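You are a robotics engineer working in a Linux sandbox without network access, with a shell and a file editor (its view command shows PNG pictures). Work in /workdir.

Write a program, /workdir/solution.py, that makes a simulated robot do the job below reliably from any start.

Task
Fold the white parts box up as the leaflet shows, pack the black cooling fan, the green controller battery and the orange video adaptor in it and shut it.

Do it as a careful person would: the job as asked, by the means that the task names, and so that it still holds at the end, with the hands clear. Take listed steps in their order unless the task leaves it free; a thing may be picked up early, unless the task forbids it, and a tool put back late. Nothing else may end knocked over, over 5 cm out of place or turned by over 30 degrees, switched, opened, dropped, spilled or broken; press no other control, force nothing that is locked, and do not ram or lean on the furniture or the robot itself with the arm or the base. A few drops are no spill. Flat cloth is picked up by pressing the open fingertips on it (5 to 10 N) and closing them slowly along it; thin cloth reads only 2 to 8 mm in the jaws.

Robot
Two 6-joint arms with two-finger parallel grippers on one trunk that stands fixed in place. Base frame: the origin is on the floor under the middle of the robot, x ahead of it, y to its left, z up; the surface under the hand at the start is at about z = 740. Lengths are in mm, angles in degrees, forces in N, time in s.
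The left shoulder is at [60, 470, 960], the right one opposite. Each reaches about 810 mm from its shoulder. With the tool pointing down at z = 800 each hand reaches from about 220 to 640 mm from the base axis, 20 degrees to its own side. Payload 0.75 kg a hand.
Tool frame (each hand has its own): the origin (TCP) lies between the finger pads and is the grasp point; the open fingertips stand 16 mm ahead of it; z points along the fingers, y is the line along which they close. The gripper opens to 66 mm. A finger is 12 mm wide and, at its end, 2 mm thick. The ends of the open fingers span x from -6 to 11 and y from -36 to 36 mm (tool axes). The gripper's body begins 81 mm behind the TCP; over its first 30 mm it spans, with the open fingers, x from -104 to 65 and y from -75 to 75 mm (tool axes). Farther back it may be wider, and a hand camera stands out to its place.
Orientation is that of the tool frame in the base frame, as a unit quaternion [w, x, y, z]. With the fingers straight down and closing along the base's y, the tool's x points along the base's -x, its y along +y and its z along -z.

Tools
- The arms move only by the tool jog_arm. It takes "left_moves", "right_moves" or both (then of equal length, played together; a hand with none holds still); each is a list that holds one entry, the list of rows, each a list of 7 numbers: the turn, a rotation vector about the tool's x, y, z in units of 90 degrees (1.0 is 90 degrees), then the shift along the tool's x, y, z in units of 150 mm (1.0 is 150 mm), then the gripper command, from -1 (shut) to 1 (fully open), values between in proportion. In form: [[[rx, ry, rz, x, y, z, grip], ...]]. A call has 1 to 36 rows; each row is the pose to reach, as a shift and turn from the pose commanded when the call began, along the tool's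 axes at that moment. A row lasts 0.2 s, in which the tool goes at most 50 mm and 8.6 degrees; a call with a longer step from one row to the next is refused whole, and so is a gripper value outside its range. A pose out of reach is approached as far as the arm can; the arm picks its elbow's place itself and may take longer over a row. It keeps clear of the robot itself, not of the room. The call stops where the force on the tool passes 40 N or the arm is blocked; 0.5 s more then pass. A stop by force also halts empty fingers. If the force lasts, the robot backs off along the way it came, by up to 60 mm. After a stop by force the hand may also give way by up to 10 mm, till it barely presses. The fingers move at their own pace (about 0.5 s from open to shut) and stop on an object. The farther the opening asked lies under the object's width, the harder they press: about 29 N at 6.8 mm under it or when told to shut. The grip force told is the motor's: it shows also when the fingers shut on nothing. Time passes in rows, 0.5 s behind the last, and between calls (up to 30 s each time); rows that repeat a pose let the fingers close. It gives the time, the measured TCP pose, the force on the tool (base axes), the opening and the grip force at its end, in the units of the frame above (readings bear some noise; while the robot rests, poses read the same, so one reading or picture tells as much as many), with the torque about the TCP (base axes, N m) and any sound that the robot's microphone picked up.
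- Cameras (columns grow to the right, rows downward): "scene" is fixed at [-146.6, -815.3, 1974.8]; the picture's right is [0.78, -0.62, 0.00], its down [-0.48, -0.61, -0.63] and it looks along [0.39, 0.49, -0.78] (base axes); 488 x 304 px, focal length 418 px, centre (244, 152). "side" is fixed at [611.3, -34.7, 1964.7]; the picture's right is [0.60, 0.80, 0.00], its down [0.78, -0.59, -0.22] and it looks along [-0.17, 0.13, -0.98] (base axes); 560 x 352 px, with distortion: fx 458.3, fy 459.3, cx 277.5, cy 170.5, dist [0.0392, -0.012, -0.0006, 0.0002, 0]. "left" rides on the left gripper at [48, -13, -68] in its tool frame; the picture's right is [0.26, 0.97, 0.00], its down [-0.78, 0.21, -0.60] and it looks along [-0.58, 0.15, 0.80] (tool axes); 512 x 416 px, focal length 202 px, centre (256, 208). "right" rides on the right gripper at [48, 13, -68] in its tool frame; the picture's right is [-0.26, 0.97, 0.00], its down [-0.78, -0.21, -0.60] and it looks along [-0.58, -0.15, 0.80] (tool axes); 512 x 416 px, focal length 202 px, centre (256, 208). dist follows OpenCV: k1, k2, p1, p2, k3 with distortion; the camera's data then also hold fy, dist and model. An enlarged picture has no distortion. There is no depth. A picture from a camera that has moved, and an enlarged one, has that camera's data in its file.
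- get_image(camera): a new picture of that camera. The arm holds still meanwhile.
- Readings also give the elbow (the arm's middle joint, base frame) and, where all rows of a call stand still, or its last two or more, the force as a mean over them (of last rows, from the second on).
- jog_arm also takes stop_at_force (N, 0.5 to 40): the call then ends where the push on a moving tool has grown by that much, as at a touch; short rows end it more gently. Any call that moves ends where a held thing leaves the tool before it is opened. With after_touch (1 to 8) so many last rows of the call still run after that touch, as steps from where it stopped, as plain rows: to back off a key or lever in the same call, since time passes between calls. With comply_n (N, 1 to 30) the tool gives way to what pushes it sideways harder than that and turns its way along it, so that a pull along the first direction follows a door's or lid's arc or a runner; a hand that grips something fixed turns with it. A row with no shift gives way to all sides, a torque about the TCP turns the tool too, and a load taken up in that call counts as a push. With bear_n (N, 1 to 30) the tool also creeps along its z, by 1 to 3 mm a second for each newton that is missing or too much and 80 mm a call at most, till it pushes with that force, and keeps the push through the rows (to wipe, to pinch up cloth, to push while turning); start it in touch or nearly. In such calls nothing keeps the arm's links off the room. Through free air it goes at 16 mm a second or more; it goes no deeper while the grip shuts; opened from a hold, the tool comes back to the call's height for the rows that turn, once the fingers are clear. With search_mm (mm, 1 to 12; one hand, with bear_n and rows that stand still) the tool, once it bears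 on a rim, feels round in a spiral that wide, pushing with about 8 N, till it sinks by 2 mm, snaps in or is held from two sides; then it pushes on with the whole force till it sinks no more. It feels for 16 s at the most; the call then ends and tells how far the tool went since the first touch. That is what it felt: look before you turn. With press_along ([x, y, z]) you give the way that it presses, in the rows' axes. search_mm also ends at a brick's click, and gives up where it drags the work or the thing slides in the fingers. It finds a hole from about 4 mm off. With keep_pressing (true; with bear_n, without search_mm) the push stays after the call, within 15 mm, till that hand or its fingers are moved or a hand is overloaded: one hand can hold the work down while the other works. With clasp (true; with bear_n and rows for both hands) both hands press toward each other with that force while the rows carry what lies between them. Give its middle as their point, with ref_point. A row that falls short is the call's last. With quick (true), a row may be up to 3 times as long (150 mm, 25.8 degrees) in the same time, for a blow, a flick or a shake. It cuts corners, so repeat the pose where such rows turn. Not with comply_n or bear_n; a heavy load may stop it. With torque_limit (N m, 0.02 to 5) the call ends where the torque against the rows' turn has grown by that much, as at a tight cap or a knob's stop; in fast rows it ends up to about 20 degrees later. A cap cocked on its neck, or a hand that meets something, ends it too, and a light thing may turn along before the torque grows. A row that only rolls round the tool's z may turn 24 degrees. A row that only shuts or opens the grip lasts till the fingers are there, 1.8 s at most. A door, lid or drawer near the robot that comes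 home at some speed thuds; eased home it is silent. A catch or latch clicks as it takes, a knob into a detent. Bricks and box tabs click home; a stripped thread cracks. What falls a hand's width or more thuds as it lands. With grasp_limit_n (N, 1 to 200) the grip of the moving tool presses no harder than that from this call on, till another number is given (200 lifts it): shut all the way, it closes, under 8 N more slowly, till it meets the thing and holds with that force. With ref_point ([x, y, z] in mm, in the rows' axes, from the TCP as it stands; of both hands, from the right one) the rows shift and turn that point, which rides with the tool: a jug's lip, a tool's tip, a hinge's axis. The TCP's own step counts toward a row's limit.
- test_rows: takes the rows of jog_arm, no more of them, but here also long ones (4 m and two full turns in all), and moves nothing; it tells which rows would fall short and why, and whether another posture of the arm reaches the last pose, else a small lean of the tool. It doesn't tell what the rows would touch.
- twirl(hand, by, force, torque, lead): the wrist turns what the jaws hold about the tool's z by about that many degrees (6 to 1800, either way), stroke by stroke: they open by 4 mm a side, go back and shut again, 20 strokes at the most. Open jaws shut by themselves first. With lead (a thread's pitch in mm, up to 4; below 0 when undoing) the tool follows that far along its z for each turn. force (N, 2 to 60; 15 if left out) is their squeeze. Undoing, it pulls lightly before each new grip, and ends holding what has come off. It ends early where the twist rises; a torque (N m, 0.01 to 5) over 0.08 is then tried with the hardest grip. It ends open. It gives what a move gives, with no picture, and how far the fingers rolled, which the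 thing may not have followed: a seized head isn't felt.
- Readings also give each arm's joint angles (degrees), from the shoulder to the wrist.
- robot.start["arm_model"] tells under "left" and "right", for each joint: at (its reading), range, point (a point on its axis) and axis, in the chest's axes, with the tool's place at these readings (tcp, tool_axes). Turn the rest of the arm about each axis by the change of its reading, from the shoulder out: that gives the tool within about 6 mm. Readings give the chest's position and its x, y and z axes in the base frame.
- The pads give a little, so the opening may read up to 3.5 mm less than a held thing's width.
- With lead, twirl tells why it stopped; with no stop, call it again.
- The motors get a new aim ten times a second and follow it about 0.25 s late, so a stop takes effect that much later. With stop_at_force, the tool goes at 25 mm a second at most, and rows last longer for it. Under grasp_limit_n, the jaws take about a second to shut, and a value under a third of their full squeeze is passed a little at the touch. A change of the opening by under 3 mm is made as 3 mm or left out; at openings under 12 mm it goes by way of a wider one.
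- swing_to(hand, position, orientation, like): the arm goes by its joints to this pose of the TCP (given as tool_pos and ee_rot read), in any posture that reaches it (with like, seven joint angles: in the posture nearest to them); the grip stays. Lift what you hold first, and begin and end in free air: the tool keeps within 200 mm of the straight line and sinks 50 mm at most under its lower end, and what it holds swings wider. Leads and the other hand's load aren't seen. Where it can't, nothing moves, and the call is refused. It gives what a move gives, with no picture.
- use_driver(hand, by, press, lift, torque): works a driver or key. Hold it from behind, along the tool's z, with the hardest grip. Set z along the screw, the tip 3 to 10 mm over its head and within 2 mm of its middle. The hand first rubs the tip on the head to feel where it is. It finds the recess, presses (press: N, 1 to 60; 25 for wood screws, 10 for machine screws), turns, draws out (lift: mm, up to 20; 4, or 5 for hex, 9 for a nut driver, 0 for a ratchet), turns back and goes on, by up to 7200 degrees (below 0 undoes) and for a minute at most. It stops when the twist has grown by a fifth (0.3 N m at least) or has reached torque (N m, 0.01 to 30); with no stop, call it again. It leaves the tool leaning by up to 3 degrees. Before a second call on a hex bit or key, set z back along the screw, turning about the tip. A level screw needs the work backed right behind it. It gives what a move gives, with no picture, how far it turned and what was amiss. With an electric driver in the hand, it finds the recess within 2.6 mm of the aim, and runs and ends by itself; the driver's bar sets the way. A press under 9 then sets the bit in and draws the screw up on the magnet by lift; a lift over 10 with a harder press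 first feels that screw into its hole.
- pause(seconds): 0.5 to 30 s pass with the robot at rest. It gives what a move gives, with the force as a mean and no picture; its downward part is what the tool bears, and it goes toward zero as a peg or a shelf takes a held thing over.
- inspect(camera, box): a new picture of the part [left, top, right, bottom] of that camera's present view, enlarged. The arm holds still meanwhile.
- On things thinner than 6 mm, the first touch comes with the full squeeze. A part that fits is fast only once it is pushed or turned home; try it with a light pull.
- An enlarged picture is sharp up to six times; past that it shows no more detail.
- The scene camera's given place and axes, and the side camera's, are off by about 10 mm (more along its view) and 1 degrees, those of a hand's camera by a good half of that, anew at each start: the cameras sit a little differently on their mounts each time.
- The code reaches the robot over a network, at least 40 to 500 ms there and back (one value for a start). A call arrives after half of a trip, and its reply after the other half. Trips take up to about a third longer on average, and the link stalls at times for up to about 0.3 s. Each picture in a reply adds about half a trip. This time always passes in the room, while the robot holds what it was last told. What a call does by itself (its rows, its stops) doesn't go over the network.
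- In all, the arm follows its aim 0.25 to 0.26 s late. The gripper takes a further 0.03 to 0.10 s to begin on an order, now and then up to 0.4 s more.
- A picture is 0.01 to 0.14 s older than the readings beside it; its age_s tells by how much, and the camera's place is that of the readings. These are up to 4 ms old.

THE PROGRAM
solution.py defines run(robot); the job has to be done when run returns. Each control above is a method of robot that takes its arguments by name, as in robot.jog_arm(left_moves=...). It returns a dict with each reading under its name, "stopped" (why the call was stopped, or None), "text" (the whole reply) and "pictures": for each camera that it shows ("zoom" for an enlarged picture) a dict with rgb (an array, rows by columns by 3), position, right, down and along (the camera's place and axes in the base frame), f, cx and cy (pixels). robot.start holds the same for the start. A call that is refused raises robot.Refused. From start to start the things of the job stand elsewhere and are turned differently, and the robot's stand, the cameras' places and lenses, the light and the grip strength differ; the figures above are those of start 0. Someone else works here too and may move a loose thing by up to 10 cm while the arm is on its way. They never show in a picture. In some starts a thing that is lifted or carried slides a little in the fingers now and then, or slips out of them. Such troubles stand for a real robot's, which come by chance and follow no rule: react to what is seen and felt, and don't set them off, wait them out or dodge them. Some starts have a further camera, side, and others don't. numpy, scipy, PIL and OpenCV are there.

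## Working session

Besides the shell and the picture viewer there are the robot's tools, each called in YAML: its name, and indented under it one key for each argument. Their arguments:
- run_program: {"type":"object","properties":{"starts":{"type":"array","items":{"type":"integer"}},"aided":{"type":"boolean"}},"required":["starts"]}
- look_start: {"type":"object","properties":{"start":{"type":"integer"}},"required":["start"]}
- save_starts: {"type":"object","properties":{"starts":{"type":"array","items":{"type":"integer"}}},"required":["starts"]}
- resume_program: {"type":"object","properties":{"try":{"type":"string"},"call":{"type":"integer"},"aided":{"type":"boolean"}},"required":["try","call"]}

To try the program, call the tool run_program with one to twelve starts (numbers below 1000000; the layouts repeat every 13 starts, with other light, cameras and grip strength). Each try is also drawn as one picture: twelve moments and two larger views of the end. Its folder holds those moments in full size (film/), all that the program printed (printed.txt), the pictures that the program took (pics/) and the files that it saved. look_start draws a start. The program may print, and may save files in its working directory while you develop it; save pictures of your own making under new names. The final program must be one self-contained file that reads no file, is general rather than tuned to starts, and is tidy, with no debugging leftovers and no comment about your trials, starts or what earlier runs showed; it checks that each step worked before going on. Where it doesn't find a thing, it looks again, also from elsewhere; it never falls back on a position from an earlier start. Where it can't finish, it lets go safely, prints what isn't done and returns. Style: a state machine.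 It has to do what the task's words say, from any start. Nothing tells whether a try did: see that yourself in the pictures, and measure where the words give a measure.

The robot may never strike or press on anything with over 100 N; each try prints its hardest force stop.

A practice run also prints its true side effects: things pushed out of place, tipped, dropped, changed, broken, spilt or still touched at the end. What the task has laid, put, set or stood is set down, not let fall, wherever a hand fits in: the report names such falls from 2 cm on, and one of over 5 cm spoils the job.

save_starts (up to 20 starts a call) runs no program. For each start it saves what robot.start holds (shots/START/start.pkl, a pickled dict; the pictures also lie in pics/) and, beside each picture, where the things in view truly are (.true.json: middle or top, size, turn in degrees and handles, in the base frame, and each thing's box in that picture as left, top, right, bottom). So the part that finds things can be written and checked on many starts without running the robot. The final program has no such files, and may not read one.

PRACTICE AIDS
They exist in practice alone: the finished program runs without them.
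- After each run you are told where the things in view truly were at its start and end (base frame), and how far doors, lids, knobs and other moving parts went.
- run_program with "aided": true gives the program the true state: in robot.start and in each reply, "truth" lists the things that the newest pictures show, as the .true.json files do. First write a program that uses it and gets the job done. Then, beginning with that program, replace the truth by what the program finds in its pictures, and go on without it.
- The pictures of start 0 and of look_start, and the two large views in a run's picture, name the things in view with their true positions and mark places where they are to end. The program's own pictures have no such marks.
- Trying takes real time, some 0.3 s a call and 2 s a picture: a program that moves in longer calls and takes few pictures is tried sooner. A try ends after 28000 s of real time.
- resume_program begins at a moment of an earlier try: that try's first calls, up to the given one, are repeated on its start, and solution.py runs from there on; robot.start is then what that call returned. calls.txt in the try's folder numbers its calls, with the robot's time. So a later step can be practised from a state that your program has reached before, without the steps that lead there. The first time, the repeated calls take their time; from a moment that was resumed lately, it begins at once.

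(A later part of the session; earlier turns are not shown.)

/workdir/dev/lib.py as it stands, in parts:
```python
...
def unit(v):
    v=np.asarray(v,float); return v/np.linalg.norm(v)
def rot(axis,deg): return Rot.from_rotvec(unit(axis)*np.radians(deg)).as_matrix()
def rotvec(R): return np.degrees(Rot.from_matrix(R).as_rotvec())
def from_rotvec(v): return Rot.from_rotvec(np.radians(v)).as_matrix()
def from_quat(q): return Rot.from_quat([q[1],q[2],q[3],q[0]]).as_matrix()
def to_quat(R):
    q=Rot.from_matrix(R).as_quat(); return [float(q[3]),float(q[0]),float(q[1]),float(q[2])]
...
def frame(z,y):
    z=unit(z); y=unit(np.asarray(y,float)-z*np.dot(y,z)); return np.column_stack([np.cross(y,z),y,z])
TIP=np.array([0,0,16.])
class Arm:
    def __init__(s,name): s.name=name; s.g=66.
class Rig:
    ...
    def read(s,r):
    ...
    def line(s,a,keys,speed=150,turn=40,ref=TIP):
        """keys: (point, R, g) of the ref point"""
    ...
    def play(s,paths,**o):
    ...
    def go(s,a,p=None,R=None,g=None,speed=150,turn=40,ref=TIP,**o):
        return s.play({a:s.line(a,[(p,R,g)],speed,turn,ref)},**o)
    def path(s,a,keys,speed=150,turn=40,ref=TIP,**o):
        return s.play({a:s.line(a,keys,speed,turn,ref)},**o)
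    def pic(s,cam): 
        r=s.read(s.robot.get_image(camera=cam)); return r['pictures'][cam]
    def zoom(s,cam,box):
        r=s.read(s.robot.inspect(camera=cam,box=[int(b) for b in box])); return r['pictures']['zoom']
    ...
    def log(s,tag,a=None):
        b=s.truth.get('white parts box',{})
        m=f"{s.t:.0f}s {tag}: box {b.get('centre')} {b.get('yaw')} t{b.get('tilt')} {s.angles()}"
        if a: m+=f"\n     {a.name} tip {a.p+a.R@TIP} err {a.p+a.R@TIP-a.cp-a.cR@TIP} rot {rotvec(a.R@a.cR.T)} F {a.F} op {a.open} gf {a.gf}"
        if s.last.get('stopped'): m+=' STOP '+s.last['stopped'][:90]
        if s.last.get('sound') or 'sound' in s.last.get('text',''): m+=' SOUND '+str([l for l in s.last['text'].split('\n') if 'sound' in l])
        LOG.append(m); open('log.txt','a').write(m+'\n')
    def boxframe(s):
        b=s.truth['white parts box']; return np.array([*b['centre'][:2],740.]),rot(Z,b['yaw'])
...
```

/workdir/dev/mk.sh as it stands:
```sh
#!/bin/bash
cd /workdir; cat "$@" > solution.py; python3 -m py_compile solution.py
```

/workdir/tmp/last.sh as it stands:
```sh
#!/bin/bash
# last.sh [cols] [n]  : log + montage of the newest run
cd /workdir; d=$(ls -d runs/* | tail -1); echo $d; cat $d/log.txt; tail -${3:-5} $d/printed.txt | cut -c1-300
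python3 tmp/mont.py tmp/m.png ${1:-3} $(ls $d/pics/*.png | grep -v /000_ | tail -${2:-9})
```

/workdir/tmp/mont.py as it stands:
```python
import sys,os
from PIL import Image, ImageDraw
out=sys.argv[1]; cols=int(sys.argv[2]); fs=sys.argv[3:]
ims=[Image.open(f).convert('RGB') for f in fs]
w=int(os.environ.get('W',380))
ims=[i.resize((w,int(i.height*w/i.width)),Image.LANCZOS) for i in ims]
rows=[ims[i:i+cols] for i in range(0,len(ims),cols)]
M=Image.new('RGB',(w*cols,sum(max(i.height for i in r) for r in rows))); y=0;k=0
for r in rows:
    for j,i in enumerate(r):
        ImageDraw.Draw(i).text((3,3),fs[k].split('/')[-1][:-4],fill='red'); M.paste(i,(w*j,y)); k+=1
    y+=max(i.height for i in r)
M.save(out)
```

```bash
/workdir/tmp/last.sh
```

```text
runs/007_start1
4s above: box [445.0, 85.0, 741.0] 8.0 t0 {}
     left tip [342.1  68.5 786.8] err [ 2.  -1.8  6.8] rot [-0.6 -0.3  0.5] F [ 0.1 -1.1  4.2] op 66.1 gf 0.0
7s touch: box [445.0, 85.0, 741.0] 8.0 t0 {}
     left tip [342.1  68.2 743.7] err [ 2.1 -2.   0. ] rot [-0.5 -0.3  0.1] F [-1.1  1.5  1.6] op 66.1 gf 0.1 STOP stopped in row 2 (left hand): the force on the tool changed by as much as was asked; the c
8s push: box [447.0, 85.0, 741.0] 8.0 t0 {}
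     left tip [353.4  69.1 743.9] err [-0.5 -3.1  4.1] rot [-0.6 -0.6  0. ] F [-7.4  9.1  4.3] op 66.1 gf 0.2
10s press: box [447.0, 85.0, 742.0] 8.0 t0 {}
     left tip [353.4  68.  742.6] err [-0.5 -4.2  8.9] rot [-0.6 -0.5 -0.8] F [-10.7  13.3  13.6] op 66.1 gf 0.1
12s closed: box [449.0, 85.0, 741.0] 9.0 t0 {}
     left tip [352.3  67.3 742.3] err [-1.6 -4.9  8.6] rot [-0.6 -0.5 -0.8] F [-7.9  8.7 12.4] op 59.2 gf 5.2
13s turn 3: box [452.0, 85.0, 741.0] 9.0 t0 {'left side': 6.3}
     left tip [354.   65.4 744.8] err [ 0.1 -6.8  8.5] rot [-1.1 -1.2 -0.2] F [-8.5  9.1  9.5] op 56.5 gf 4.7
15s turn 10: box [453.0, 85.0, 741.0] 10.0 t0 {'left side': 12.4}
     left tip [354.4  64.3 748.4] err [ 0.  -8.   8.6] rot [-1.2 -1.1  0.3] F [-10.3   9.4   9.2] op 54.9 gf 7.4
16s turn 20: box [452.0, 84.0, 741.0] 9.0 t0 {}
     left tip [356.8  65.1 752.8] err [ 1.2 -7.3  8.1] rot [-1.3 -1.  -0. ] F [-9.4  6.8  7.1] op 48.4 gf 0.0
18s turn 35: box [451.0, 85.0, 741.0] 9.0 t0 {}
     left tip [360.4  66.  758.7] err [ 1.3 -6.9  7.3] rot [-1.4 -0.9  0. ] F [-9.2  9.2  6.2] op 45.2 gf 0.1
21s open: box [455.0, 83.0, 741.0] 10.0 t0 {}
     left tip [357.4  63.3 764.2] err [-1.6 -9.7 12.8] rot [-1.5 -0.5  0.2] F [ 2.2 -2.7  6. ] op 64.6 gf 0.0
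22s up: box [456.0, 83.0, 741.0] 10.0 t0 {}
     left tip [357.4  72.2 799. ] err [ -1.7  -0.7 -12.4] rot [0.2 0.7 0.3] F [ 3.2 -2.  -6.1] op 65.5 gf 0.0
```

View /workdir/tmp/m.png

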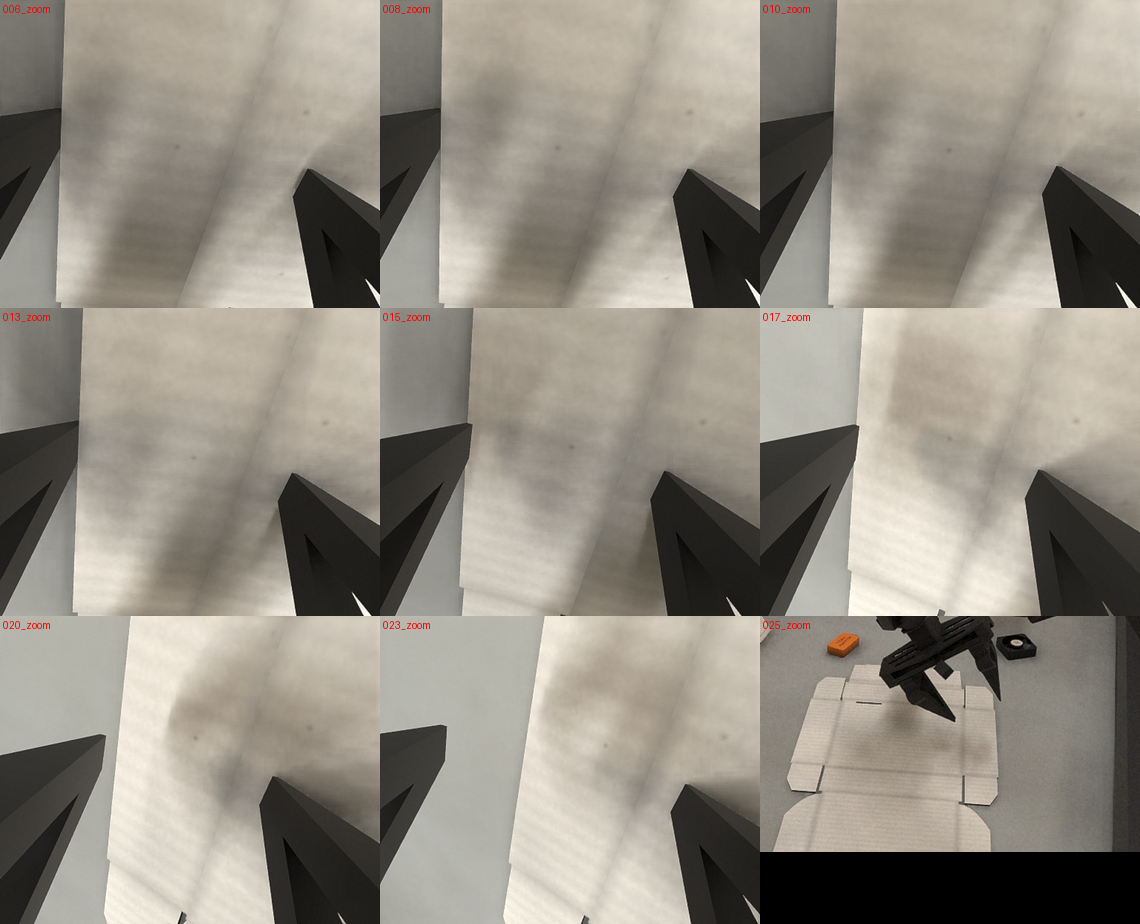

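```bash
cd /workdir; cat > dev/e3.py <<'E'
def run(robot):
    g=Rig(robot); L,R=g.L,g.R
    o,B=g.boxframe(); U,V=B[:,0],B[:,1]
    W=lambda u,v,z:o+B@np.array([u,v,z],float)
    d=unit((W(30,-30,0)-[60,-470,740])); RR=frame(d*np.sin(.6)-Z*np.cos(.6),np.cross(Z,d))
    D=frame(-Z,U); ax=np.cross(Z,U)
    R0=rot(ax,-25)@D
    Bf=np.array([0,-33.,16])
    g.go(L,W(-145,20,40),R0,g=66,ref=Bf); g.log('above',L)
    g.go(R,W(30,-30,40),RR,g=0); g.go(R,W(30,-30,-20),stop_at_force=6); g.go(R,R.cp+R.cR@TIP-Z*14); g.log('hold',R)
    zm=lambda:g.zoom('left',[100,60,400,300])
    g.go(L,W(-145,20,-15),ref=Bf,stop_at_force=6); g.log('touch',L)
    z0=(L.cp+L.cR@Bf)[2]-740
    g.go(L,W(-125,20,z0-3),ref=Bf,speed=20); g.log('push',L); zm()
    g.go(L,W(-121,20,z0+12),ref=Bf,speed=30); g.log('lift',L); zm()
    g.go(L,W(-110,20,z0+20),ref=Bf,speed=30); g.log('lift',L); zm()
    def rest(tag):
        g.path(L,[(W(-145,20,28),R0,None)],ref=Bf,speed=60); g.log(tag+' rest'); g.read(robot.pause(seconds=3)); g.log(tag+' later')
    for u in(-112,-100,-86,-72,-60):
        g.go(L,W(u,20,30),rot(ax,-10)@D,ref=Bf,speed=40); g.log(f'u{u}',L); 
        if u in(-86,-60): zm()
        rest(f'u{u}')
    g.zoom('scene',[190,110,370,230])
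E
dev/mk.sh dev/lib.py dev/e3.py
```

```text
(no output)
```

run_program:
  starts: [1]
  aided: true

```text
start 1: the program ran to its end; ended at 57 s after 29 calls; force stops 0; side effects: parts box is still touched; picture: runs/008_start1/film.png
truly, at the start (base frame, mm): white parts box middle [445.0, 85.0, 741.0], turned 8.0 degrees; black cooling fan middle [330.0, -191.0, 748.0], turned -58.0 degrees; white parts box inside top [445.0, 86.0, 743.0], turned 8.0 degrees; green controller battery middle [455.0, -177.0, 748.0], turned 96.0 degrees; orange video adaptor middle [597.0, -122.0, 748.0], turned -104.0 degrees; white parts box left side middle [337.0, 69.0, 741.0], turned to 0.0 degrees (shut 90.0, open 0.0); white parts box left back ear middle [323.0, 167.0, 741.0], turned to 0.0 degrees (shut 90.0, open 0.0); white parts box left front ear middle [351.0, -32.0, 741.0], turned to -0.0 degrees (shut 90.0, open 0.0); white parts box back wall middle [431.0, 183.0, 741.0], turned to -0.0 degrees (shut 90.0, open 0.0); white parts box front wall middle [459.0, -14.0, 741.0], turned to -0.0 degrees (shut 90.0, open 0.0); white parts box wall top middle [463.0, -39.0, 741.0], turned to -0.0 degrees (shut 90.0, open 0.0); white parts box left lid wing middle [319.0, 265.0, 741.0], turned to 0.0 degrees (shut 90.0, open 0.0); white parts box inner wall middle [466.0, -65.0, 741.0], turned to 0.0 degrees (shut 90.0, open 0.0); white parts box lid middle [418.0, 276.0, 741.0], turned to 0.0 degrees (shut 90.0, open 0.0); white parts box right side middle [553.0, 100.0, 741.0], turned to 0.0 degrees (shut 90.0, open 0.0); white parts box right back ear middle [539.0, 198.0, 741.0], turned to 0.0 degrees (shut 90.0, open 0.0)
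truly, at the end (base frame, mm): white parts box middle [434.0, 102.0, 741.0], turned 7.0 degrees; black cooling fan middle [330.0, -191.0, 748.0], turned -58.0 degrees; white parts box inside top [434.0, 104.0, 743.0], turned 7.0 degrees; green controller battery middle [455.0, -177.0, 748.0], turned 96.0 degrees; orange video adaptor middle [597.0, -122.0, 748.0], turned -104.0 degrees; white parts box left side middle [325.0, 89.0, 742.0], turned to 0.0 degrees (shut 90.0, open 0.0); white parts box front wall middle [446.0, 4.0, 742.0], turned to 0.0 degrees (shut 90.0, open 0.0); white parts box wall top middle [449.0, -22.0, 742.0], turned to -0.0 degrees (shut 90.0, open 0.0); white parts box right side middle [542.0, 116.0, 742.0], turned to 0.0 degrees (shut 90.0, open 0.0); white parts box right front ear middle [554.0, 15.0, 742.0], turned to 0.0 degrees (shut 90.0, open 0.0); white parts box inner wall middle [452.0, -47.0, 742.0], turned to -0.0 degrees (shut 90.0, open 0.0); white parts box left front ear middle [338.0, -12.0, 742.0], turned to 0.0 degrees (shut 90.0, open 0.0); white parts box left back ear middle [314.0, 187.0, 742.0], turned to 0.0 degrees (shut 90.0, open 0.0); white parts box back wall middle [422.0, 201.0, 741.0], turned to -0.0 degrees (shut 90.0, open 0.0); white parts box right back ear middle [530.0, 213.0, 742.0], turned to 0.0 degrees (shut 90.0, open 0.0); white parts box left lid wing middle [311.0, 285.0, 742.0], turned to 0.0 degrees (shut 90.0, open 0.0)
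truly, parts that move: white parts box left side turns from 90 (shut) to 0 (open) degrees: 0 at the start, 0 to 0 on the way, 0 at the end; white parts box left back ear turns from 90 (shut) to 0 (open) degrees: 0 at the start, 0 to 0 on the way, 0 at the end; white parts box left front ear turns from 90 (shut) to 0 (open) degrees: -0 at the start, -0 to -0 on the way, 0 at the end; white parts box back wall turns from 90 (shut) to 0 (open) degrees: -0 at the start, -0 to -0 on the way, -0 at the end; white parts box front wall turns from 90 (shut) to 0 (open) degrees: -0 at the start, -0 to -0 on the way, 0 at the end; white parts box wall top turns from 90 (shut) to 0 (open) degrees: -0 at the start, -0 to -0 on the way, -0 at the end; white parts box left lid wing turns from 90 (shut) to 0 (open) degrees: 0 at the start, 0 to 0 on the way, 0 at the end; white parts box inner wall turns from 90 (shut) to 0 (open) degrees: 0 at the start, 0 to 0 on the way, -0 at the end
```

```bash
/workdir/tmp/last.sh
```

```text
runs/008_start1
3s above: box [445.0, 85.0, 741.0] 8.0 t0 {}
     left tip [330.2  87.4 800.9] err [ 2.  -1.4  7. ] rot [-0.7 -0.4  0.5] F [ 0.4 -0.5  3.4] op 66.1 gf 0.0
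10s hold: box [447.0, 88.0, 741.0] 8.0 t0 {}
     right tip [483.7  60.9 753.9] err [ 4.8  1.4 14. ] rot [ 0.1 -0.7  0. ] F [ -9.9 -11.7   9. ] op 0.0 gf 22.5
13s touch: box [447.0, 88.0, 741.0] 8.0 t0 {}
     left tip [329.7  86.4 756.4] err [ 1.5 -2.4  0.1] rot [-0.2 -0.5 -0.5] F [0.5 2.4 2.7] op 65.5 gf 0.1 STOP stopped in row 2 (left hand): the force on the tool changed by as much as was asked; the c
14s push: box [447.0, 88.0, 741.0] 8.0 t0 {}
     left tip [345.4  89.2 756.3] err [-2.6 -2.4  3. ] rot [-0.3 -0.4 -0.4] F [-6.5  7.1  6.3] op 66.1 gf 0.1
16s lift: box [448.0, 88.0, 741.0] 8.0 t0 {}
     left tip [349.1  94.2 757.7] err [ -2.9   2.  -10.6] rot [ 0.6  0.3 -0.2] F [ 0.5  0.  -6.9] op 66.1 gf 0.0
18s lift: box [448.0, 88.0, 742.0] 8.0 t0 {}
     left tip [358.   96.6 763.1] err [ -4.9   2.9 -13.2] rot [ 0.9  0.5 -0.1] F [-0.7  0.8 -8.6] op 65.9 gf 0.0
19s u-112: box [449.0, 88.0, 741.0] 8.0 t0 {}
     left tip [353.6  88.8 771.1] err [-9.9 -4.9 -4.6] rot [-0.1 -0.1 -1.6] F [-9.1  7.5 -0.6] op 65.3 gf 0.1
20s u-112 rest: box [449.0, 88.0, 741.0] 8.0 t0 {}
24s u-112 later: box [449.0, 88.0, 741.0] 8.0 t0 {}
26s u-100: box [451.0, 86.0, 742.0] 8.0 t0 {}
     left tip [358.5  83.5 780.8] err [-16.9 -12.    5. ] rot [-0.9 -2.4 -1.7] F [-10.9   7.9   6.3] op 65.2 gf 0.1
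27s u-100 rest: box [447.0, 90.0, 741.0] 8.0 t0 {}
31s u-100 later: box [447.0, 90.0, 741.0] 8.0 t0 {}
33s u-86: box [449.0, 88.0, 741.0] 8.0 t0 {}
     left tip [362.3  83.9 780.8] err [-26.9 -13.4   5.1] rot [-0.5 -4.3 -2. ] F [-11.1   8.4   4.6] op 65.3 gf 0.1
35s u-86 rest: box [444.0, 93.0, 742.0] 8.0 t0 {}
39s u-86 later: box [444.0, 93.0, 741.0] 8.0 t0 {}
42s u-72: box [445.0, 92.0, 741.0] 8.0 t0 {}
     left tip [366.   84.7 780.9] err [-37.1 -14.6   5.2] rot [-0.2 -6.3 -2. ] F [-11.2   8.2   3.6] op 65.2 gf 0.1
44s u-72 rest: box [439.0, 98.0, 741.0] 7.0 t0 {}
48s u-72 later: box [439.0, 98.0, 741.0] 7.0 t0 {}
50s u-60: box [439.0, 97.0, 742.0] 7.0 t0 {}
     left tip [369.6  84.9 780.9] err [-45.4 -16.1   5.2] rot [ 0.2 -7.6 -1.9] F [-11.7   9.3   3.1] op 65.2 gf 0.0
53s u-60 rest: box [434.0, 102.0, 741.0] 7.0 t0 {}
57s u-60 later: box [434.0, 102.0, 741.0] 7.0 t0 {}
```

View /workdir/tmp/m.png

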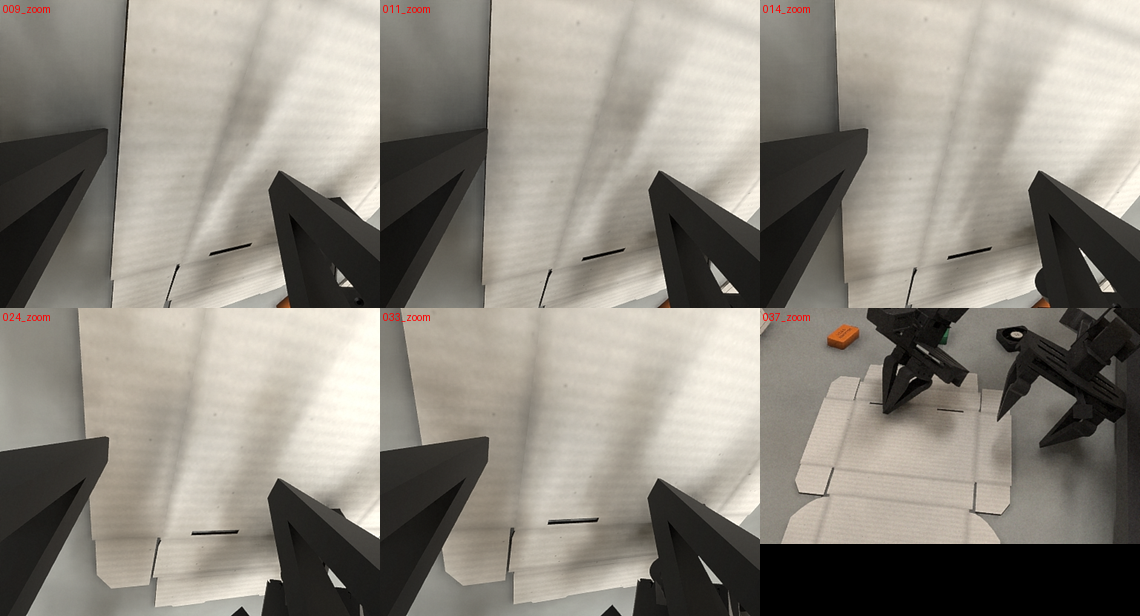

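```bash
cd /workdir; cat > dev/e4.py <<'E'
def run(robot):
    g=Rig(robot); L,R=g.L,g.R; rng=np.random.default_rng(int(L.p[0]))
    rec=[]
    ctr={L:np.array([380,260,880.]),R:np.array([380,-260,880.])}
    D=frame(-Z,Y)
    for a in g.arms:
        g.read(robot.swing_to(hand=a.name,position=list(map(float,ctr[a])),orientation=to_quat(D))); a.cp,a.cR=ctr[a].copy(),D
    for i in range(50):
        P={}
        for a in g.arms:
            if i%5==0: p=ctr[a]+rng.uniform(-1,1,3)*[110,70,40]; Rr=from_rotvec(rng.uniform(-1,1,3)*[20,20,0])@rot(Z,rng.uniform(-50,50))@D
            else: s=rng.choice([3,8,20]); p=a.cp+a.cR@TIP+rng.normal(size=3)*s*[1,1,.6]; Rr=from_rotvec(rng.normal(size=3)*s/5)@a.cR
            P[a]=g.line(a,[(p,Rr,None)],speed=150)
        r=g.play(P)
        def note(kind):
            for a in g.arms: rec.append(dict(hand=a.name,kind=kind,cp=a.cp,cR=a.cR,p=a.p,R=a.R,q=a.q,F=a.F,T=a.T,t=g.t,text=[l for l in g.last['text'].split('\n') if 'short' in l or 'stop' in l]))
        note('move')
        if i%10==9:
            for k in (1,3): g.read(robot.pause(seconds=k)); note('pause')
    pickle.dump((rec,robot.start['arm_model']),open('rec.pkl','wb'))
E
dev/mk.sh dev/lib.py dev/e4.py
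```

```text
(no output)
```

run_program:
  starts: [1,6]

```text
start 1: the program ran to its end; ended at 90 s after 62 calls; force stops 0; side effects: none; picture: runs/009_start1/film.png
truly, at the start (base frame, mm): white parts box middle [445.0, 85.0, 741.0], turned 8.0 degrees; black cooling fan middle [330.0, -191.0, 748.0], turned -58.0 degrees; white parts box inside top [445.0, 86.0, 743.0], turned 8.0 degrees; green controller battery middle [455.0, -177.0, 748.0], turned 96.0 degrees; orange video adaptor middle [597.0, -122.0, 748.0], turned -104.0 degrees; white parts box left side middle [337.0, 69.0, 741.0], turned to 0.0 degrees (shut 90.0, open 0.0); white parts box left back ear middle [323.0, 167.0, 741.0], turned to 0.0 degrees (shut 90.0, open 0.0); white parts box left front ear middle [351.0, -32.0, 741.0], turned to -0.0 degrees (shut 90.0, open 0.0); white parts box back wall middle [431.0, 183.0, 741.0], turned to -0.0 degrees (shut 90.0, open 0.0); white parts box front wall middle [459.0, -14.0, 741.0], turned to -0.0 degrees (shut 90.0, open 0.0); white parts box wall top middle [463.0, -39.0, 741.0], turned to -0.0 degrees (shut 90.0, open 0.0); white parts box left lid wing middle [319.0, 265.0, 741.0], turned to 0.0 degrees (shut 90.0, open 0.0); white parts box inner wall middle [466.0, -65.0, 741.0], turned to 0.0 degrees (shut 90.0, open 0.0); white parts box lid middle [418.0, 276.0, 741.0], turned to 0.0 degrees (shut 90.0, open 0.0); white parts box right side middle [553.0, 100.0, 741.0], turned to 0.0 degrees (shut 90.0, open 0.0); white parts box right back ear middle [539.0, 198.0, 741.0], turned to 0.0 degrees (shut 90.0, open 0.0)
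truly, at the end (base frame, mm): white parts box middle [445.0, 85.0, 741.0], turned 8.0 degrees; black cooling fan middle [330.0, -191.0, 748.0], turned -58.0 degrees; white parts box inside top [445.0, 86.0, 743.0], turned 8.0 degrees; green controller battery middle [455.0, -177.0, 748.0], turned 96.0 degrees; orange video adaptor middle [597.0, -122.0, 748.0], turned -104.0 degrees; black test plug middle [535.0, -338.0, 745.0], turned 90.0 degrees; yellow test plug middle [475.0, -354.0, 745.0], turned 90.0 degrees; green test plug middle [415.0, -338.0, 745.0], turned 90.0 degrees; red test plug middle [445.0, -362.0, 745.0], turned 90.0 degrees; white parts box left lid wing middle [319.0, 265.0, 741.0], turned to 0.0 degrees (shut 90.0, open 0.0); blue test plug middle [565.0, -362.0, 745.0], turned 90.0 degrees; orange test plug middle [595.0, -354.0, 745.0], turned 90.0 degrees; white parts box left back ear middle [323.0, 167.0, 741.0], turned to 0.0 degrees (shut 90.0, open 0.0); white parts box lid middle [418.0, 276.0, 741.0], turned to 0.0 degrees (shut 90.0, open 0.0); white parts box lid flap middle [405.0, 365.0, 741.0], turned to 0.0 degrees (shut 90.0, open 0.0); white parts box back wall middle [431.0, 183.0, 741.0], turned to -0.0 degrees (shut 90.0, open 0.0)
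truly, parts that move: white parts box left side turns from 90 (shut) to 0 (open) degrees: 0 at the start, 0 to 0 on the way, 0 at the end; white parts box left back ear turns from 90 (shut) to 0 (open) degrees: 0 at the start, 0 to 0 on the way, 0 at the end; white parts box left front ear turns from 90 (shut) to 0 (open) degrees: -0 at the start, -0 to -0 on the way, -0 at the end; white parts box back wall turns from 90 (shut) to 0 (open) degrees: -0 at the start, -0 to -0 on the way, -0 at the end; white parts box front wall turns from 90 (shut) to 0 (open) degrees: -0 at the start, -0 to -0 on the way, -0 at the end; white parts box wall top turns from 90 (shut) to 0 (open) degrees: -0 at the start, -0 to -0 on the way, -0 at the end; white parts box left lid wing turns from 90 (shut) to 0 (open) degrees: 0 at the start, 0 to 0 on the way, 0 at the end; white parts box inner wall turns from 90 (shut) to 0 (open) degrees: 0 at the start, 0 to 0 on the way, 0 at the end

start 6: the program ran to its end; ended at 97 s after 62 calls; force stops 0; side effects: none; picture: runs/009_start6/film.png
truly, at the start (base frame, mm): white parts box middle [438.0, 322.0, 741.0], turned 6.0 degrees; black cooling fan middle [612.0, 115.0, 748.0], turned 32.0 degrees; white parts box inside top [437.0, 323.0, 743.0], turned 6.0 degrees; green controller battery middle [503.0, 26.0, 748.0], turned -79.0 degrees; orange video adaptor middle [541.0, -106.0, 748.0], turned -148.0 degrees; white parts box back wall middle [428.0, 420.0, 741.0], turned to 0.0 degrees (shut 90.0, open 0.0); white parts box left side middle [329.0, 311.0, 741.0], turned to 0.0 degrees (shut 90.0, open 0.0); white parts box front wall middle [447.0, 223.0, 741.0], turned to -0.0 degrees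 (shut 90.0, open 0.0); white parts box right side middle [546.0, 332.0, 741.0], turned to 0.0 degrees (shut 90.0, open 0.0); white parts box wall top middle [450.0, 197.0, 741.0], turned to 0.0 degrees (shut 90.0, open 0.0); white parts box left back ear middle [320.0, 409.0, 741.0], turned to 0.0 degrees (shut 90.0, open 0.0); white parts box left front ear middle [339.0, 210.0, 741.0], turned to -0.0 degrees (shut 90.0, open 0.0); white parts box right back ear middle [536.0, 430.0, 741.0], turned to 0.0 degrees (shut 90.0, open 0.0); white parts box inner wall middle [452.0, 172.0, 741.0], turned to 0.0 degrees (shut 90.0, open 0.0); white parts box right front ear middle [556.0, 231.0, 741.0], turned to -0.0 degrees (shut 90.0, open 0.0); green test plug middle [415.0, -238.0, 745.0], turned 90.0 degrees
truly, at the end (base frame, mm): white parts box middle [438.0, 322.0, 741.0], turned 6.0 degrees; black cooling fan middle [612.0, 115.0, 748.0], turned 32.0 degrees; white parts box inside top [437.0, 323.0, 743.0], turned 6.0 degrees; green controller battery middle [503.0, 26.0, 748.0], turned -79.0 degrees; orange video adaptor middle [541.0, -106.0, 748.0], turned -148.0 degrees; white parts box left side middle [329.0, 311.0, 741.0], turned to 0.0 degrees (shut 90.0, open 0.0); white parts box left back ear middle [320.0, 409.0, 741.0], turned to 0.0 degrees (shut 90.0, open 0.0); white parts box left front ear middle [339.0, 210.0, 741.0], turned to -0.0 degrees (shut 90.0, open 0.0); white parts box back wall middle [428.0, 420.0, 741.0], turned to 0.0 degrees (shut 90.0, open 0.0); white parts box front wall middle [447.0, 223.0, 741.0], turned to -0.0 degrees (shut 90.0, open 0.0); white parts box left lid wing middle [320.0, 507.0, 741.0], turned to 0.0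 degrees (shut 90.0, open 0.0); white parts box wall top middle [450.0, 197.0, 741.0], turned to 0.0 degrees (shut 90.0, open 0.0); green test plug middle [415.0, -238.0, 745.0], turned 90.0 degrees; white parts box inner wall middle [452.0, 172.0, 741.0], turned to 0.0 degrees (shut 90.0, open 0.0); red test plug middle [445.0, -262.0, 745.0], turned 90.0 degrees; white parts box lid middle [419.0, 514.0, 741.0], turned to 0.0 degrees (shut 90.0, open 0.0)
truly, parts that move: white parts box back wall turns from 90 (shut) to 0 (open) degrees: 0 at the start, 0 to 0 on the way, 0 at the end; white parts box left side turns from 90 (shut) to 0 (open) degrees: 0 at the start, 0 to 0 on the way, 0 at the end; white parts box front wall turns from 90 (shut) to 0 (open) degrees: -0 at the start, -0 to -0 on the way, -0 at the end; white parts box right side turns from 90 (shut) to 0 (open) degrees: 0 at the start, 0 to 0 on the way, 0 at the end; white parts box wall top turns from 90 (shut) to 0 (open) degrees: 0 at the start, 0 to 0 on the way, 0 at the end; white parts box left back ear turns from 90 (shut) to 0 (open) degrees: 0 at the start, 0 to 0 on the way, 0 at the end; white parts box left front ear turns from 90 (shut) to 0 (open) degrees: -0 at the start, -0 to -0 on the way, -0 at the end; white parts box right back ear turns from 90 (shut) to 0 (open) degrees: 0 at the start, 0 to 0 on the way, 0 at the end
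```

```bash
cd /workdir; ls runs
```

```text
002_start0
003_start7
004_start1
005_start1
006_start1
007_start1
008_start1
009_start1
009_start6
```

```bash
cd /workdir; cat > dev/kin.py <<'E'
def rodrigues(k,a):
    K=np.array([[0,-k[2],k[1]],[k[2],0,-k[0]],[-k[1],k[0],0]]); return np.eye(3)+np.sin(a)*K+(1-np.cos(a))*(K@K)
class Chain:
    J=[0,1,3,4,5,6]
    def __init__(s,m,chest):
        s.at=np.array(m['at'])[s.J]; s.lim=np.array(m['range'])[s.J]; s.pt=np.array(m['point'])[s.J]+chest
        s.ax=np.array([unit(m['axis'][j]) for j in s.J]); s.tcp=np.array(m['tcp'])+chest
        U,_,V=np.linalg.svd(np.array(m['tool_axes']).T); s.R=U@V
    def fk(s,q,jac=False):
        R=np.eye(3); t=np.zeros(3); P=[];A=[]
        for c,k,a in zip(s.pt,s.ax,np.radians(q-s.at)):
            P.append(R@c+t); A.append(R@k); Q=rodrigues(k,a); t=t+R@(c-Q@c); R=R@Q
        p=R@s.tcp+t
        if not jac: return p,R@s.R
        P,A=np.array(P),np.array(A)
        return p,R@s.R,np.vstack([np.cross(A,p-P).T*np.pi/180,A.T]),P
    def ik(s,p,R,q):
        q=np.array(q,float)
        for _ in range(40):
            p1,R1,J,_=s.fk(q,True); e=np.r_[p-p1,rotvec(R@R1.T)]
            if np.abs(e).max()<.01: break
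            w=np.array([1,1,1,3,3,3.]); Jw=J*w[:,None]
            d=np.linalg.solve(Jw.T@Jw+1e-3*np.eye(6),Jw.T@(e*w)); q+=d*min(1,15/np.abs(d).max())
        return q,np.abs(e).max()
E
cat > tmp/fr.py <<'E'
import sys; sys.path.insert(0,'dev')
from lib import *
exec(open('dev/kin.py').read())
np.set_printoptions(precision=2)
for f in sys.argv[1:]:
    rec,am=pickle.load(open(f,'rb'))
    for h in('left','right'):
        C=Chain(am[h],np.array([0,0,960.])); E=[];Dq=[];prev=None;fe=[]
        for r in rec:
            if r['hand']!=h: continue
            q=r['q'][C.J]; p,R=C.fk(q); fe.append(np.r_[p-r['p'],rotvec(R@r['R'].T)])
            qr,_=C.ik(r['p'],r['R'],q); qc,_=C.ik(r['cp'],r['cR'],q)
            if prev is not None:
                E.append(qr-qc); Dq.append(qr-prev)
                if f==sys.argv[1] and h=='left' and len(E)<26: print(r['kind'],'dq',qr-prev,'err',qr-qc,r['text'])
            prev=qr
        E,Dq=np.array(E),np.array(Dq); print(f,h,'fk err',np.std(fe,0),np.mean(fe,0))
        for j in range(6):
            up=Dq[:,j]>.8; dn=Dq[:,j]<-.8; print('  j',j,'up %.2f+-%.2f  down %.2f+-%.2f'%(E[up,j].mean(),E[up,j].std(),E[dn,j].mean(),E[dn,j].std()))
E
python3 tmp/fr.py runs/009_start1/rec.pkl runs/009_start6/rec.pkl
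```

```text
move dq [ -5.96   1.94  -4.23   4.55  -0.56 -17.8 ] err [-0.05  0.09  0.99 -0.03  0.1   0.05] []
move dq [-1.47  1.59 -1.89 -2.5   0.74 -1.59] err [-0.01  0.07  1.1   0.42 -0.31  0.1 ] []
move dq [-0.57 -0.69  0.47  2.77 -0.2  -1.46] err [ 0.11  1.74  0.06 -0.27  0.19  0.25] []
move dq [-0.79  0.67 -2.49  2.99  3.11 -3.1 ] err [ 0.18  0.08  1.28 -0.23 -0.68  0.14] []
move dq [ -1.71   1.61  -9.32  19.4   16.2  -62.06] err [-0.1  -0.03  1.26 -0.05 -0.65 -0.17] []
move dq [-4.02 -2.05  1.18  7.59  0.08 -4.02] err [ 0.06  1.62  0.2  -0.44 -0.06  0.05] []
move dq [-0.03 -0.14  0.55  0.24 -0.18 -0.5 ] err [-0.1   1.65  0.08 -0.43  0.12 -0.01] []
move dq [ 1.66  1.78 -5.36 -0.94  2.71  2.79] err [-0.3  -0.11  1.46  0.35 -0.61 -0.49] []
move dq [ 1.41  1.26 -2.41 -1.93  0.29  0.98] err [-0.09  0.11  1.01 -0.1  -0.05  0.14] []
pause dq [-0.    0.05 -0.08 -0.01  0.04 -0.14] err [-0.09  0.16  0.93 -0.11 -0.01 -0.  ] []
pause dq [ 0.01  0.01 -0.09 -0.03 -0.04  0.05] err [-0.08  0.17  0.84 -0.13 -0.06  0.05] []
move dq [  1.18  17.37 -20.28 -10.39   8.5    5.82] err [-0.07  0.12  1.46  0.14 -0.75  0.2 ] []
move dq [ 0.36  1.94 -3.6  -0.91  3.12 -0.62] err [-0.05  0.23  1.24  0.29 -0.61  0.26] []
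move dq [ 0.04  0.01 -0.02 -0.13 -0.06  0.05] err [ 0.11  0.3   0.67  0.23 -0.41  0.47] []
move dq [  4.72  -6.9   14.54  -4.21 -10.18   3.85] err [ 0.11  1.95 -0.16  0.65  0.35 -0.42] []
move dq [-0.84 -0.05 -0.66  0.99  0.82 -0.31] err [ 0.02  1.13  0.87 -0.06 -0.26 -0.01] []
move dq [ -3.52 -15.6   20.2    4.97   2.27  51.7 ] err [ 0.25  1.26  0.39 -0.17 -0.14 -0.23] []
move dq [ 0.12 -0.14 -1.37  1.41  2.87  0.3 ] err [-0.03  0.26  1.1  -0.27 -0.45 -0.13] []
move dq [ 0.83  1.06 -0.14 -1.51  2.79 -0.39] err [-0.14  0.1   0.7   0.34 -0.49  0.24] []
move dq [ 0.01 -6.05  7.63 -0.38 -7.7   3.05] err [-0.27  1.52 -0.04  0.19  0.24 -0.18] []
move dq [ 0.85 -0.09  0.67 -0.46 -1.09  0.2 ] err [-0.21  0.41  0.07  0.17  0.16  0.06] []
pause dq [ 0.15 -0.03  0.21 -0.06 -0.24  0.07] err [-0.07  0.38  0.28  0.11 -0.08  0.13] []
pause dq [ 0.    0.07  0.01  0.01  0.08 -0.  ] err [-0.07  0.45  0.29  0.12 -0.01  0.13] []
move dq [-15.03 -23.7   36.95  19.5  -52.02 -90.58] err [ 0.04  1.07 -0.33 -0.7   0.93  0.31] []
move dq [ 0.62 -1.52  1.29 -1.23 -1.02  1.54] err [-0.25  1.13 -0.19 -0.02  0.52 -0.15] []
runs/009_start1/rec.pkl left fk err [0.21 0.23 0.27 0.05 0.06 0.07] [-0.04 -0.03 -0.02 -0.01  0.    0.01]
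  j 0 up -0.18+-0.15  down 0.09+-0.16
  j 1 up 0.20+-0.19  down 1.28+-0.27
  j 2 up 0.00+-0.18  down 0.99+-0.33
  j 3 up -0.27+-0.36  down 0.26+-0.19
  j 4 up -0.36+-0.27  down 0.22+-0.26
  j 5 up -0.25+-0.38  down 0.17+-0.24
runs/009_start1/rec.pkl right fk err [0.22 0.24 0.25 0.05 0.06 0.06] [-0.05 -0.01 -0.1   0.01 -0.    0.02]
  j 0 up -0.02+-0.14  down 0.13+-0.14
  j 1 up 0.19+-0.21  down 1.52+-0.27
  j 2 up 0.05+-0.15  down 0.90+-0.33
  j 3 up -0.22+-0.24  down 0.36+-0.18
  j 4 up -0.32+-0.21  down 0.14+-0.18
  j 5 up -0.17+-0.19  down 0.21+-0.23
runs/009_start6/rec.pkl left fk err [0.21 0.26 0.26 0.05 0.07 0.07] [-0.03 -0.01 -0.04  0.01 -0.01 -0.02]
  j 0 up -0.25+-0.23  down 0.17+-0.13
  j 1 up 0.26+-0.17  down 1.32+-0.21
  j 2 up -0.10+-0.09  down 0.79+-0.22
  j 3 up -0.24+-0.19  down 0.09+-0.16
  j 4 up -0.13+-0.20  down 0.16+-0.21
  j 5 up -0.20+-0.25  down 0.21+-0.20
runs/009_start6/rec.pkl right fk err [0.21 0.22 0.23 0.06 0.07 0.06] [ 0.02  0.03  0.03  0.01  0.   -0.01]
  j 0 up -0.06+-0.27  down 0.06+-0.18
  j 1 up 0.08+-0.14  down 1.33+-0.41
  j 2 up -0.16+-0.17  down 1.04+-0.18
  j 3 up -0.24+-0.28  down 0.40+-0.19
  j 4 up -0.21+-0.17  down 0.39+-0.20
  j 5 up -0.31+-0.30  down 0.16+-0.29
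```

```bash
cd /workdir; cat > tmp/fr2.py <<'E'
import sys; sys.path.insert(0,'dev')
from lib import *
exec(open('dev/kin.py').read())
np.set_printoptions(precision=2)
for f in sys.argv[1:]:
    rec,am=pickle.load(open(f,'rb'))
    for h in('left','right'):
        C=Chain(am[h],np.array([0,0,960.])); E=[];Tq=[];G=[];Dq=[];prev=None
        for r in rec:
            if r['hand']!=h: continue
            q=r['q'][C.J]
            qr,_=C.ik(r['p'],r['R'],q); qc,_=C.ik(r['cp'],r['cR'],q)
            p,R,J,P=C.fk(qr,True); Jr=np.vstack([J[:3]*180/np.pi/1000,J[3:]])
            Tq.append(Jr.T@np.r_[r['F'],r['T']]); E.append(np.radians(qr-qc)); G.append(-Jr[2]); Dq.append(qr-(qr if prev is None else prev)); prev=qr
        E,Tq,G,Dq=map(np.array,(E,Tq,G,Dq)); print(f,h)
        for j in range(6):
            A=np.c_[E[:,j],np.ones(len(E)),G[:,j]]; c=np.linalg.lstsq(A,Tq[:,j],rcond=None)[0]
            m=np.abs(Dq[:,j])>.8
            A2=np.c_[np.sign(Dq[:,j]),np.ones(len(E)),G[:,j]][m]; c2=np.linalg.lstsq(A2,np.degrees(E[m,j]),rcond=None)[0]
            print('  j',j,'kp,c,g',c,'res %.2f'%np.std(A@c-Tq[:,j]),'| tq up/down %.2f %.2f'%(Tq[Dq[:,j]>.8,j].mean(),Tq[Dq[:,j]<-.8,j].mean()),'| err model',c2,'%.2f'%np.std(A2@c2-np.degrees(E[m,j])),'G %.2f'%G[:,j].mean())
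E
python3 tmp/fr2.py runs/009_start1/rec.pkl | head -14
```

```text
runs/009_start1/rec.pkl left
  j 0 kp,c,g [-1.13 -0.02  0.  ] res 0.30 | tq up/down -0.02 -0.05 | err model [-0.14 -0.05  0.  ] 0.16 G 0.00
  j 1 kp,c,g [ 5.06 -0.75  2.52] res 0.65 | tq up/down 0.42 0.17 | err model [-0.57  0.19  1.47] 0.23 G 0.37
  j 2 kp,c,g [255.67  -1.75  -1.8 ] res 1.23 | tq up/down -2.77 2.70 | err model [-0.49  0.74 -0.93] 0.26 G 0.26
  j 3 kp,c,g [5.57 0.05 0.25] res 0.16 | tq up/down -0.03 0.10 | err model [-0.24 -0.04  4.42] 0.27 G 0.01
  j 4 kp,c,g [-124.75   -0.42   -1.39] res 1.24 | tq up/down 0.61 -1.30 | err model [-0.26 -0.07  1.92] 0.25 G -0.00
  j 5 kp,c,g [  -2.66   -0.   -396.86] res 0.05 | tq up/down 0.01 -0.02 | err model [ -0.21  -0.04 535.41] 0.32 G -0.00
runs/009_start1/rec.pkl right
  j 0 kp,c,g [15.62 -0.01  0.  ] res 0.51 | tq up/down -0.19 -0.03 | err model [-0.08  0.05  0.  ] 0.14 G 0.00
  j 1 kp,c,g [ 8.3  -0.27  0.76] res 0.70 | tq up/down 0.46 0.16 | err model [-0.7   0.32  1.34] 0.22 G 0.41
  j 2 kp,c,g [264.15   3.8  -22.29] res 1.64 | tq up/down -2.69 2.98 | err model [-0.43 -0.02  1.92] 0.24 G 0.25
  j 3 kp,c,g [ 7.96 -0.01  0.85] res 0.20 | tq up/down -0.05 0.08 | err model [-0.24 -0.02  3.53] 0.17 G 0.02
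  j 4 kp,c,g [-50.28  -0.3  -10.68] res 1.68 | tq up/down 0.82 -1.57 | err model [-0.23 -0.1  -0.52] 0.19 G -0.02
  j 5 kp,c,g [ -1.61  -0.01 -73.57] res 0.04 | tq up/down -0.01 -0.01 | err model [  -0.17    0.03 4034.92] 0.20 G -0.00
```

```bash
cd /workdir; python3 - <<'E'
s=open('dev/lib.py').read()
head=s[:s.index('class Arm:')]
body='''
FRICTION=np.array([.12,.6,.47,.25,.25,.2])
STIFF=np.array([43,265,227,10.4,37,10.4])
class Arm:
    def __init__(s,name,start):
        s.name=name; s.chain=Chain(start['arm_model'][name],np.array(start['chest position'])); s.read(start)
        s.cp,s.cR=s.p.copy(),s.R.copy(); s.g=float(np.clip(s.open,0,66))
        s.gp,s.gR,s.gq=s.p.copy(),s.R.copy(),s.q.copy(); s.side=np.zeros(6); s.trim=np.zeros(6); s.push=np.zeros(3)
    def read(s,r):
        n=s.name; s.p=np.array(r[n+'_tool_pos']); s.R=from_quat(r[n+'_ee_rot']); s.F=np.array(r.get(n+'_mean force',r[n+'_force']))
        s.open=r[n+'_opening']; s.gf=r[n+'_grasp_force']; s.q=s.chain.ik(s.p,s.R,np.array(r[n+'_joint angles'])[Chain.J])[0]
    def at(s,ref=TIP): return s.p+s.R@ref
    def goal(s,ref=TIP): return s.gp+s.gR@ref
    def aim(s,p,R,push,relax=False):
        q,miss=s.chain.ik(p,R,s.gq)
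        if miss>1: print('unreachable',s.name,p,miss)
        s.side=np.zeros(6) if relax else np.clip(s.side+(q-s.gq)/.08,-1,1)
        s.gp,s.gR,s.gq,s.push=p,R,q,push
        _,_,J,_=s.chain.fk(q,True); lever=J[:3]*180/np.pi/1000
        sag=np.array([0,.25-1.4*lever[2,1],.45,0,0,0])
        arm=lever.T@push+J[3:].T@np.cross(R@TIP/1000,push)
        return s.chain.fk(q-sag+FRICTION*s.side+s.trim+np.degrees(arm/STIFF))
    def line(s,keys,speed=150,turn=38,ref=TIP):
        """keys: dicts p,R,g,F (,n) of the ref point"""
        R0,g0,F0=s.gR,s.g,s.push; p0=s.goal(ref); out=[]
        for key in keys:
            p=np.asarray(key.get('p',p0),float); R=key.get('R',R0); g=key.get('g',g0); F=np.asarray(key.get('F',F0),float)
            w=rotvec(R0.T@R); n=key.get('n') or int(max(1,np.ceil(max(np.linalg.norm(p-p0)/speed,np.linalg.norm(w)/turn)/0.2-1e-6)))
            for k in range(1,n+1):
                Rk=R0@from_rotvec(w*k/n); out.append((p0+(p-p0)*k/n-Rk@ref,Rk,g0+(g-g0)*k/n,F0+(F-F0)*k/n))
            p0,R0,g0,F0=p,R,g,F
        return out
class Rig:
    def __init__(s,robot):
        s.robot=robot; s.L=Arm('left',robot.start); s.R=Arm('right',robot.start); s.arms=[s.L,s.R]; s.truth={}
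        s.read(robot.start)
    def read(s,r):
        s.last=r
        for t in r.get('truth',[]): s.truth[t['name'].replace('white parts box ','')]=t
        s.seen=[t['name'].replace('white parts box ','') for t in r.get('truth',[])]
        if 'left_tool_pos' in r:
            s.t=r['time_s']
            for a in s.arms: a.read(r)
        return r
    def play(s,paths,relax=False,**o):
        n=max(len(v) for v in paths.values()); cmds={}
        for a,v in paths.items():
            v=v+[v[-1]]*(n-len(v)+relax)
            cmds[a]=[(*a.aim(p,R,F),g) for p,R,g,F in v]
            if relax: p,R,g,F=v[-1]; cmds[a].append((*a.aim(p,R,F,True),g))
        for i in range(0,len(cmds[a]),36):
            kw={a.name+'_moves':[[[*map(float,rotvec(a.cR.T@R)/90),*map(float,a.cR.T@(p-a.cp)/150),float(np.clip(g/33-1,-1,1))] for p,R,g in v[i:i+36]]] for a,v in cmds.items()}
            r=s.read(s.robot.jog_arm(**kw,**o))
            for a,v in cmds.items(): a.cp,a.cR,a.g=v[i:i+36][-1]
            odd=[l for l in r['text'].split('\\n') if not l.startswith(('left_','right_','chest','time_s','left joints','right joints'))]
            if odd: open('log.txt','a').write('   !! '+' | '.join(odd)[:400]+'\\n')
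            if r['stopped']: break
        return r
    def go(s,a,p=None,R=None,g=None,F=None,n=None,speed=150,turn=34,ref=TIP,**o):
        key={k:v for k,v in dict(p=p,R=R,g=g,F=F,n=n).items() if v is not None}
        return s.play({a:a.line([key],speed,turn,ref)},**o)
    def path(s,a,keys,speed=150,turn=34,ref=TIP,**o):
        return s.play({a:a.line(keys,speed,turn,ref)},**o)
'''
tail=s[s.index('    def pic(s,cam)'):].replace("tip {a.p+a.R@TIP} err {a.p+a.R@TIP-a.cp-a.cR@TIP} rot {rotvec(a.R@a.cR.T)}","tip {a.at()} err {a.at()-a.goal()} rot {rotvec(a.R@a.gR.T)}").replace('f"\\n     {a.name}','f" | {a.name[0]}')
tail=tail.replace("""        if s.last.get('sound') or 'sound' in s.last.get('text',''): m+=' SOUND '+str([l for l in s.last['text'].split('\\n') if 'sound' in l])\n""","")
open('dev/lib.py','w').write(head+open('dev/kin.py').read()+body+tail)
E
cat > dev/e2.py <<'E'
def run(robot):
    g=Rig(robot); L,R=g.L,g.R
    g.go(R,(330,-300,1000))
    zm=lambda:g.zoom('left',[130,90,380,280])
    for trial,(F,close,n,top) in enumerate([(10,10,5,38),(18,14,5,38),(10,14,9,38)]):
        o,B=g.boxframe(); U,V=B[:,0],B[:,1]
        W=lambda u,v,z:o+B@np.array([u,v,z],float)
        D=frame(-Z,U); ax=np.cross(Z,U); Bf=np.array([0,-33.,16])
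        g.go(L,W(-140,0,25),rot(ax,-5)@D,g=66,F=[0,0,0],ref=Bf); g.log('above',L)
        g.path(L,[dict(p=W(-140,0,0)),dict(F=-3*Z),dict(p=W(-124,0,0))],speed=40,ref=Bf); g.log('push',L); zm()
        g.path(L,[dict(R=rot(ax,-2)@D,F=-F*Z,n=2),dict(g=60,n=2)],ref=Bf); g.log('squeeze',L)
        A=np.array([0,30.,16])
        g.go(L,R=rot(ax,top)@D,g=60-close,ref=A,n=n); g.log('turn',L); zm()
        g.go(L,g=66,F=[0,0,0]); g.go(L,L.goal()+Z*40); g.log('up',L)
E
dev/mk.sh dev/lib.py dev/e2.py
```

```text
(no output)
```

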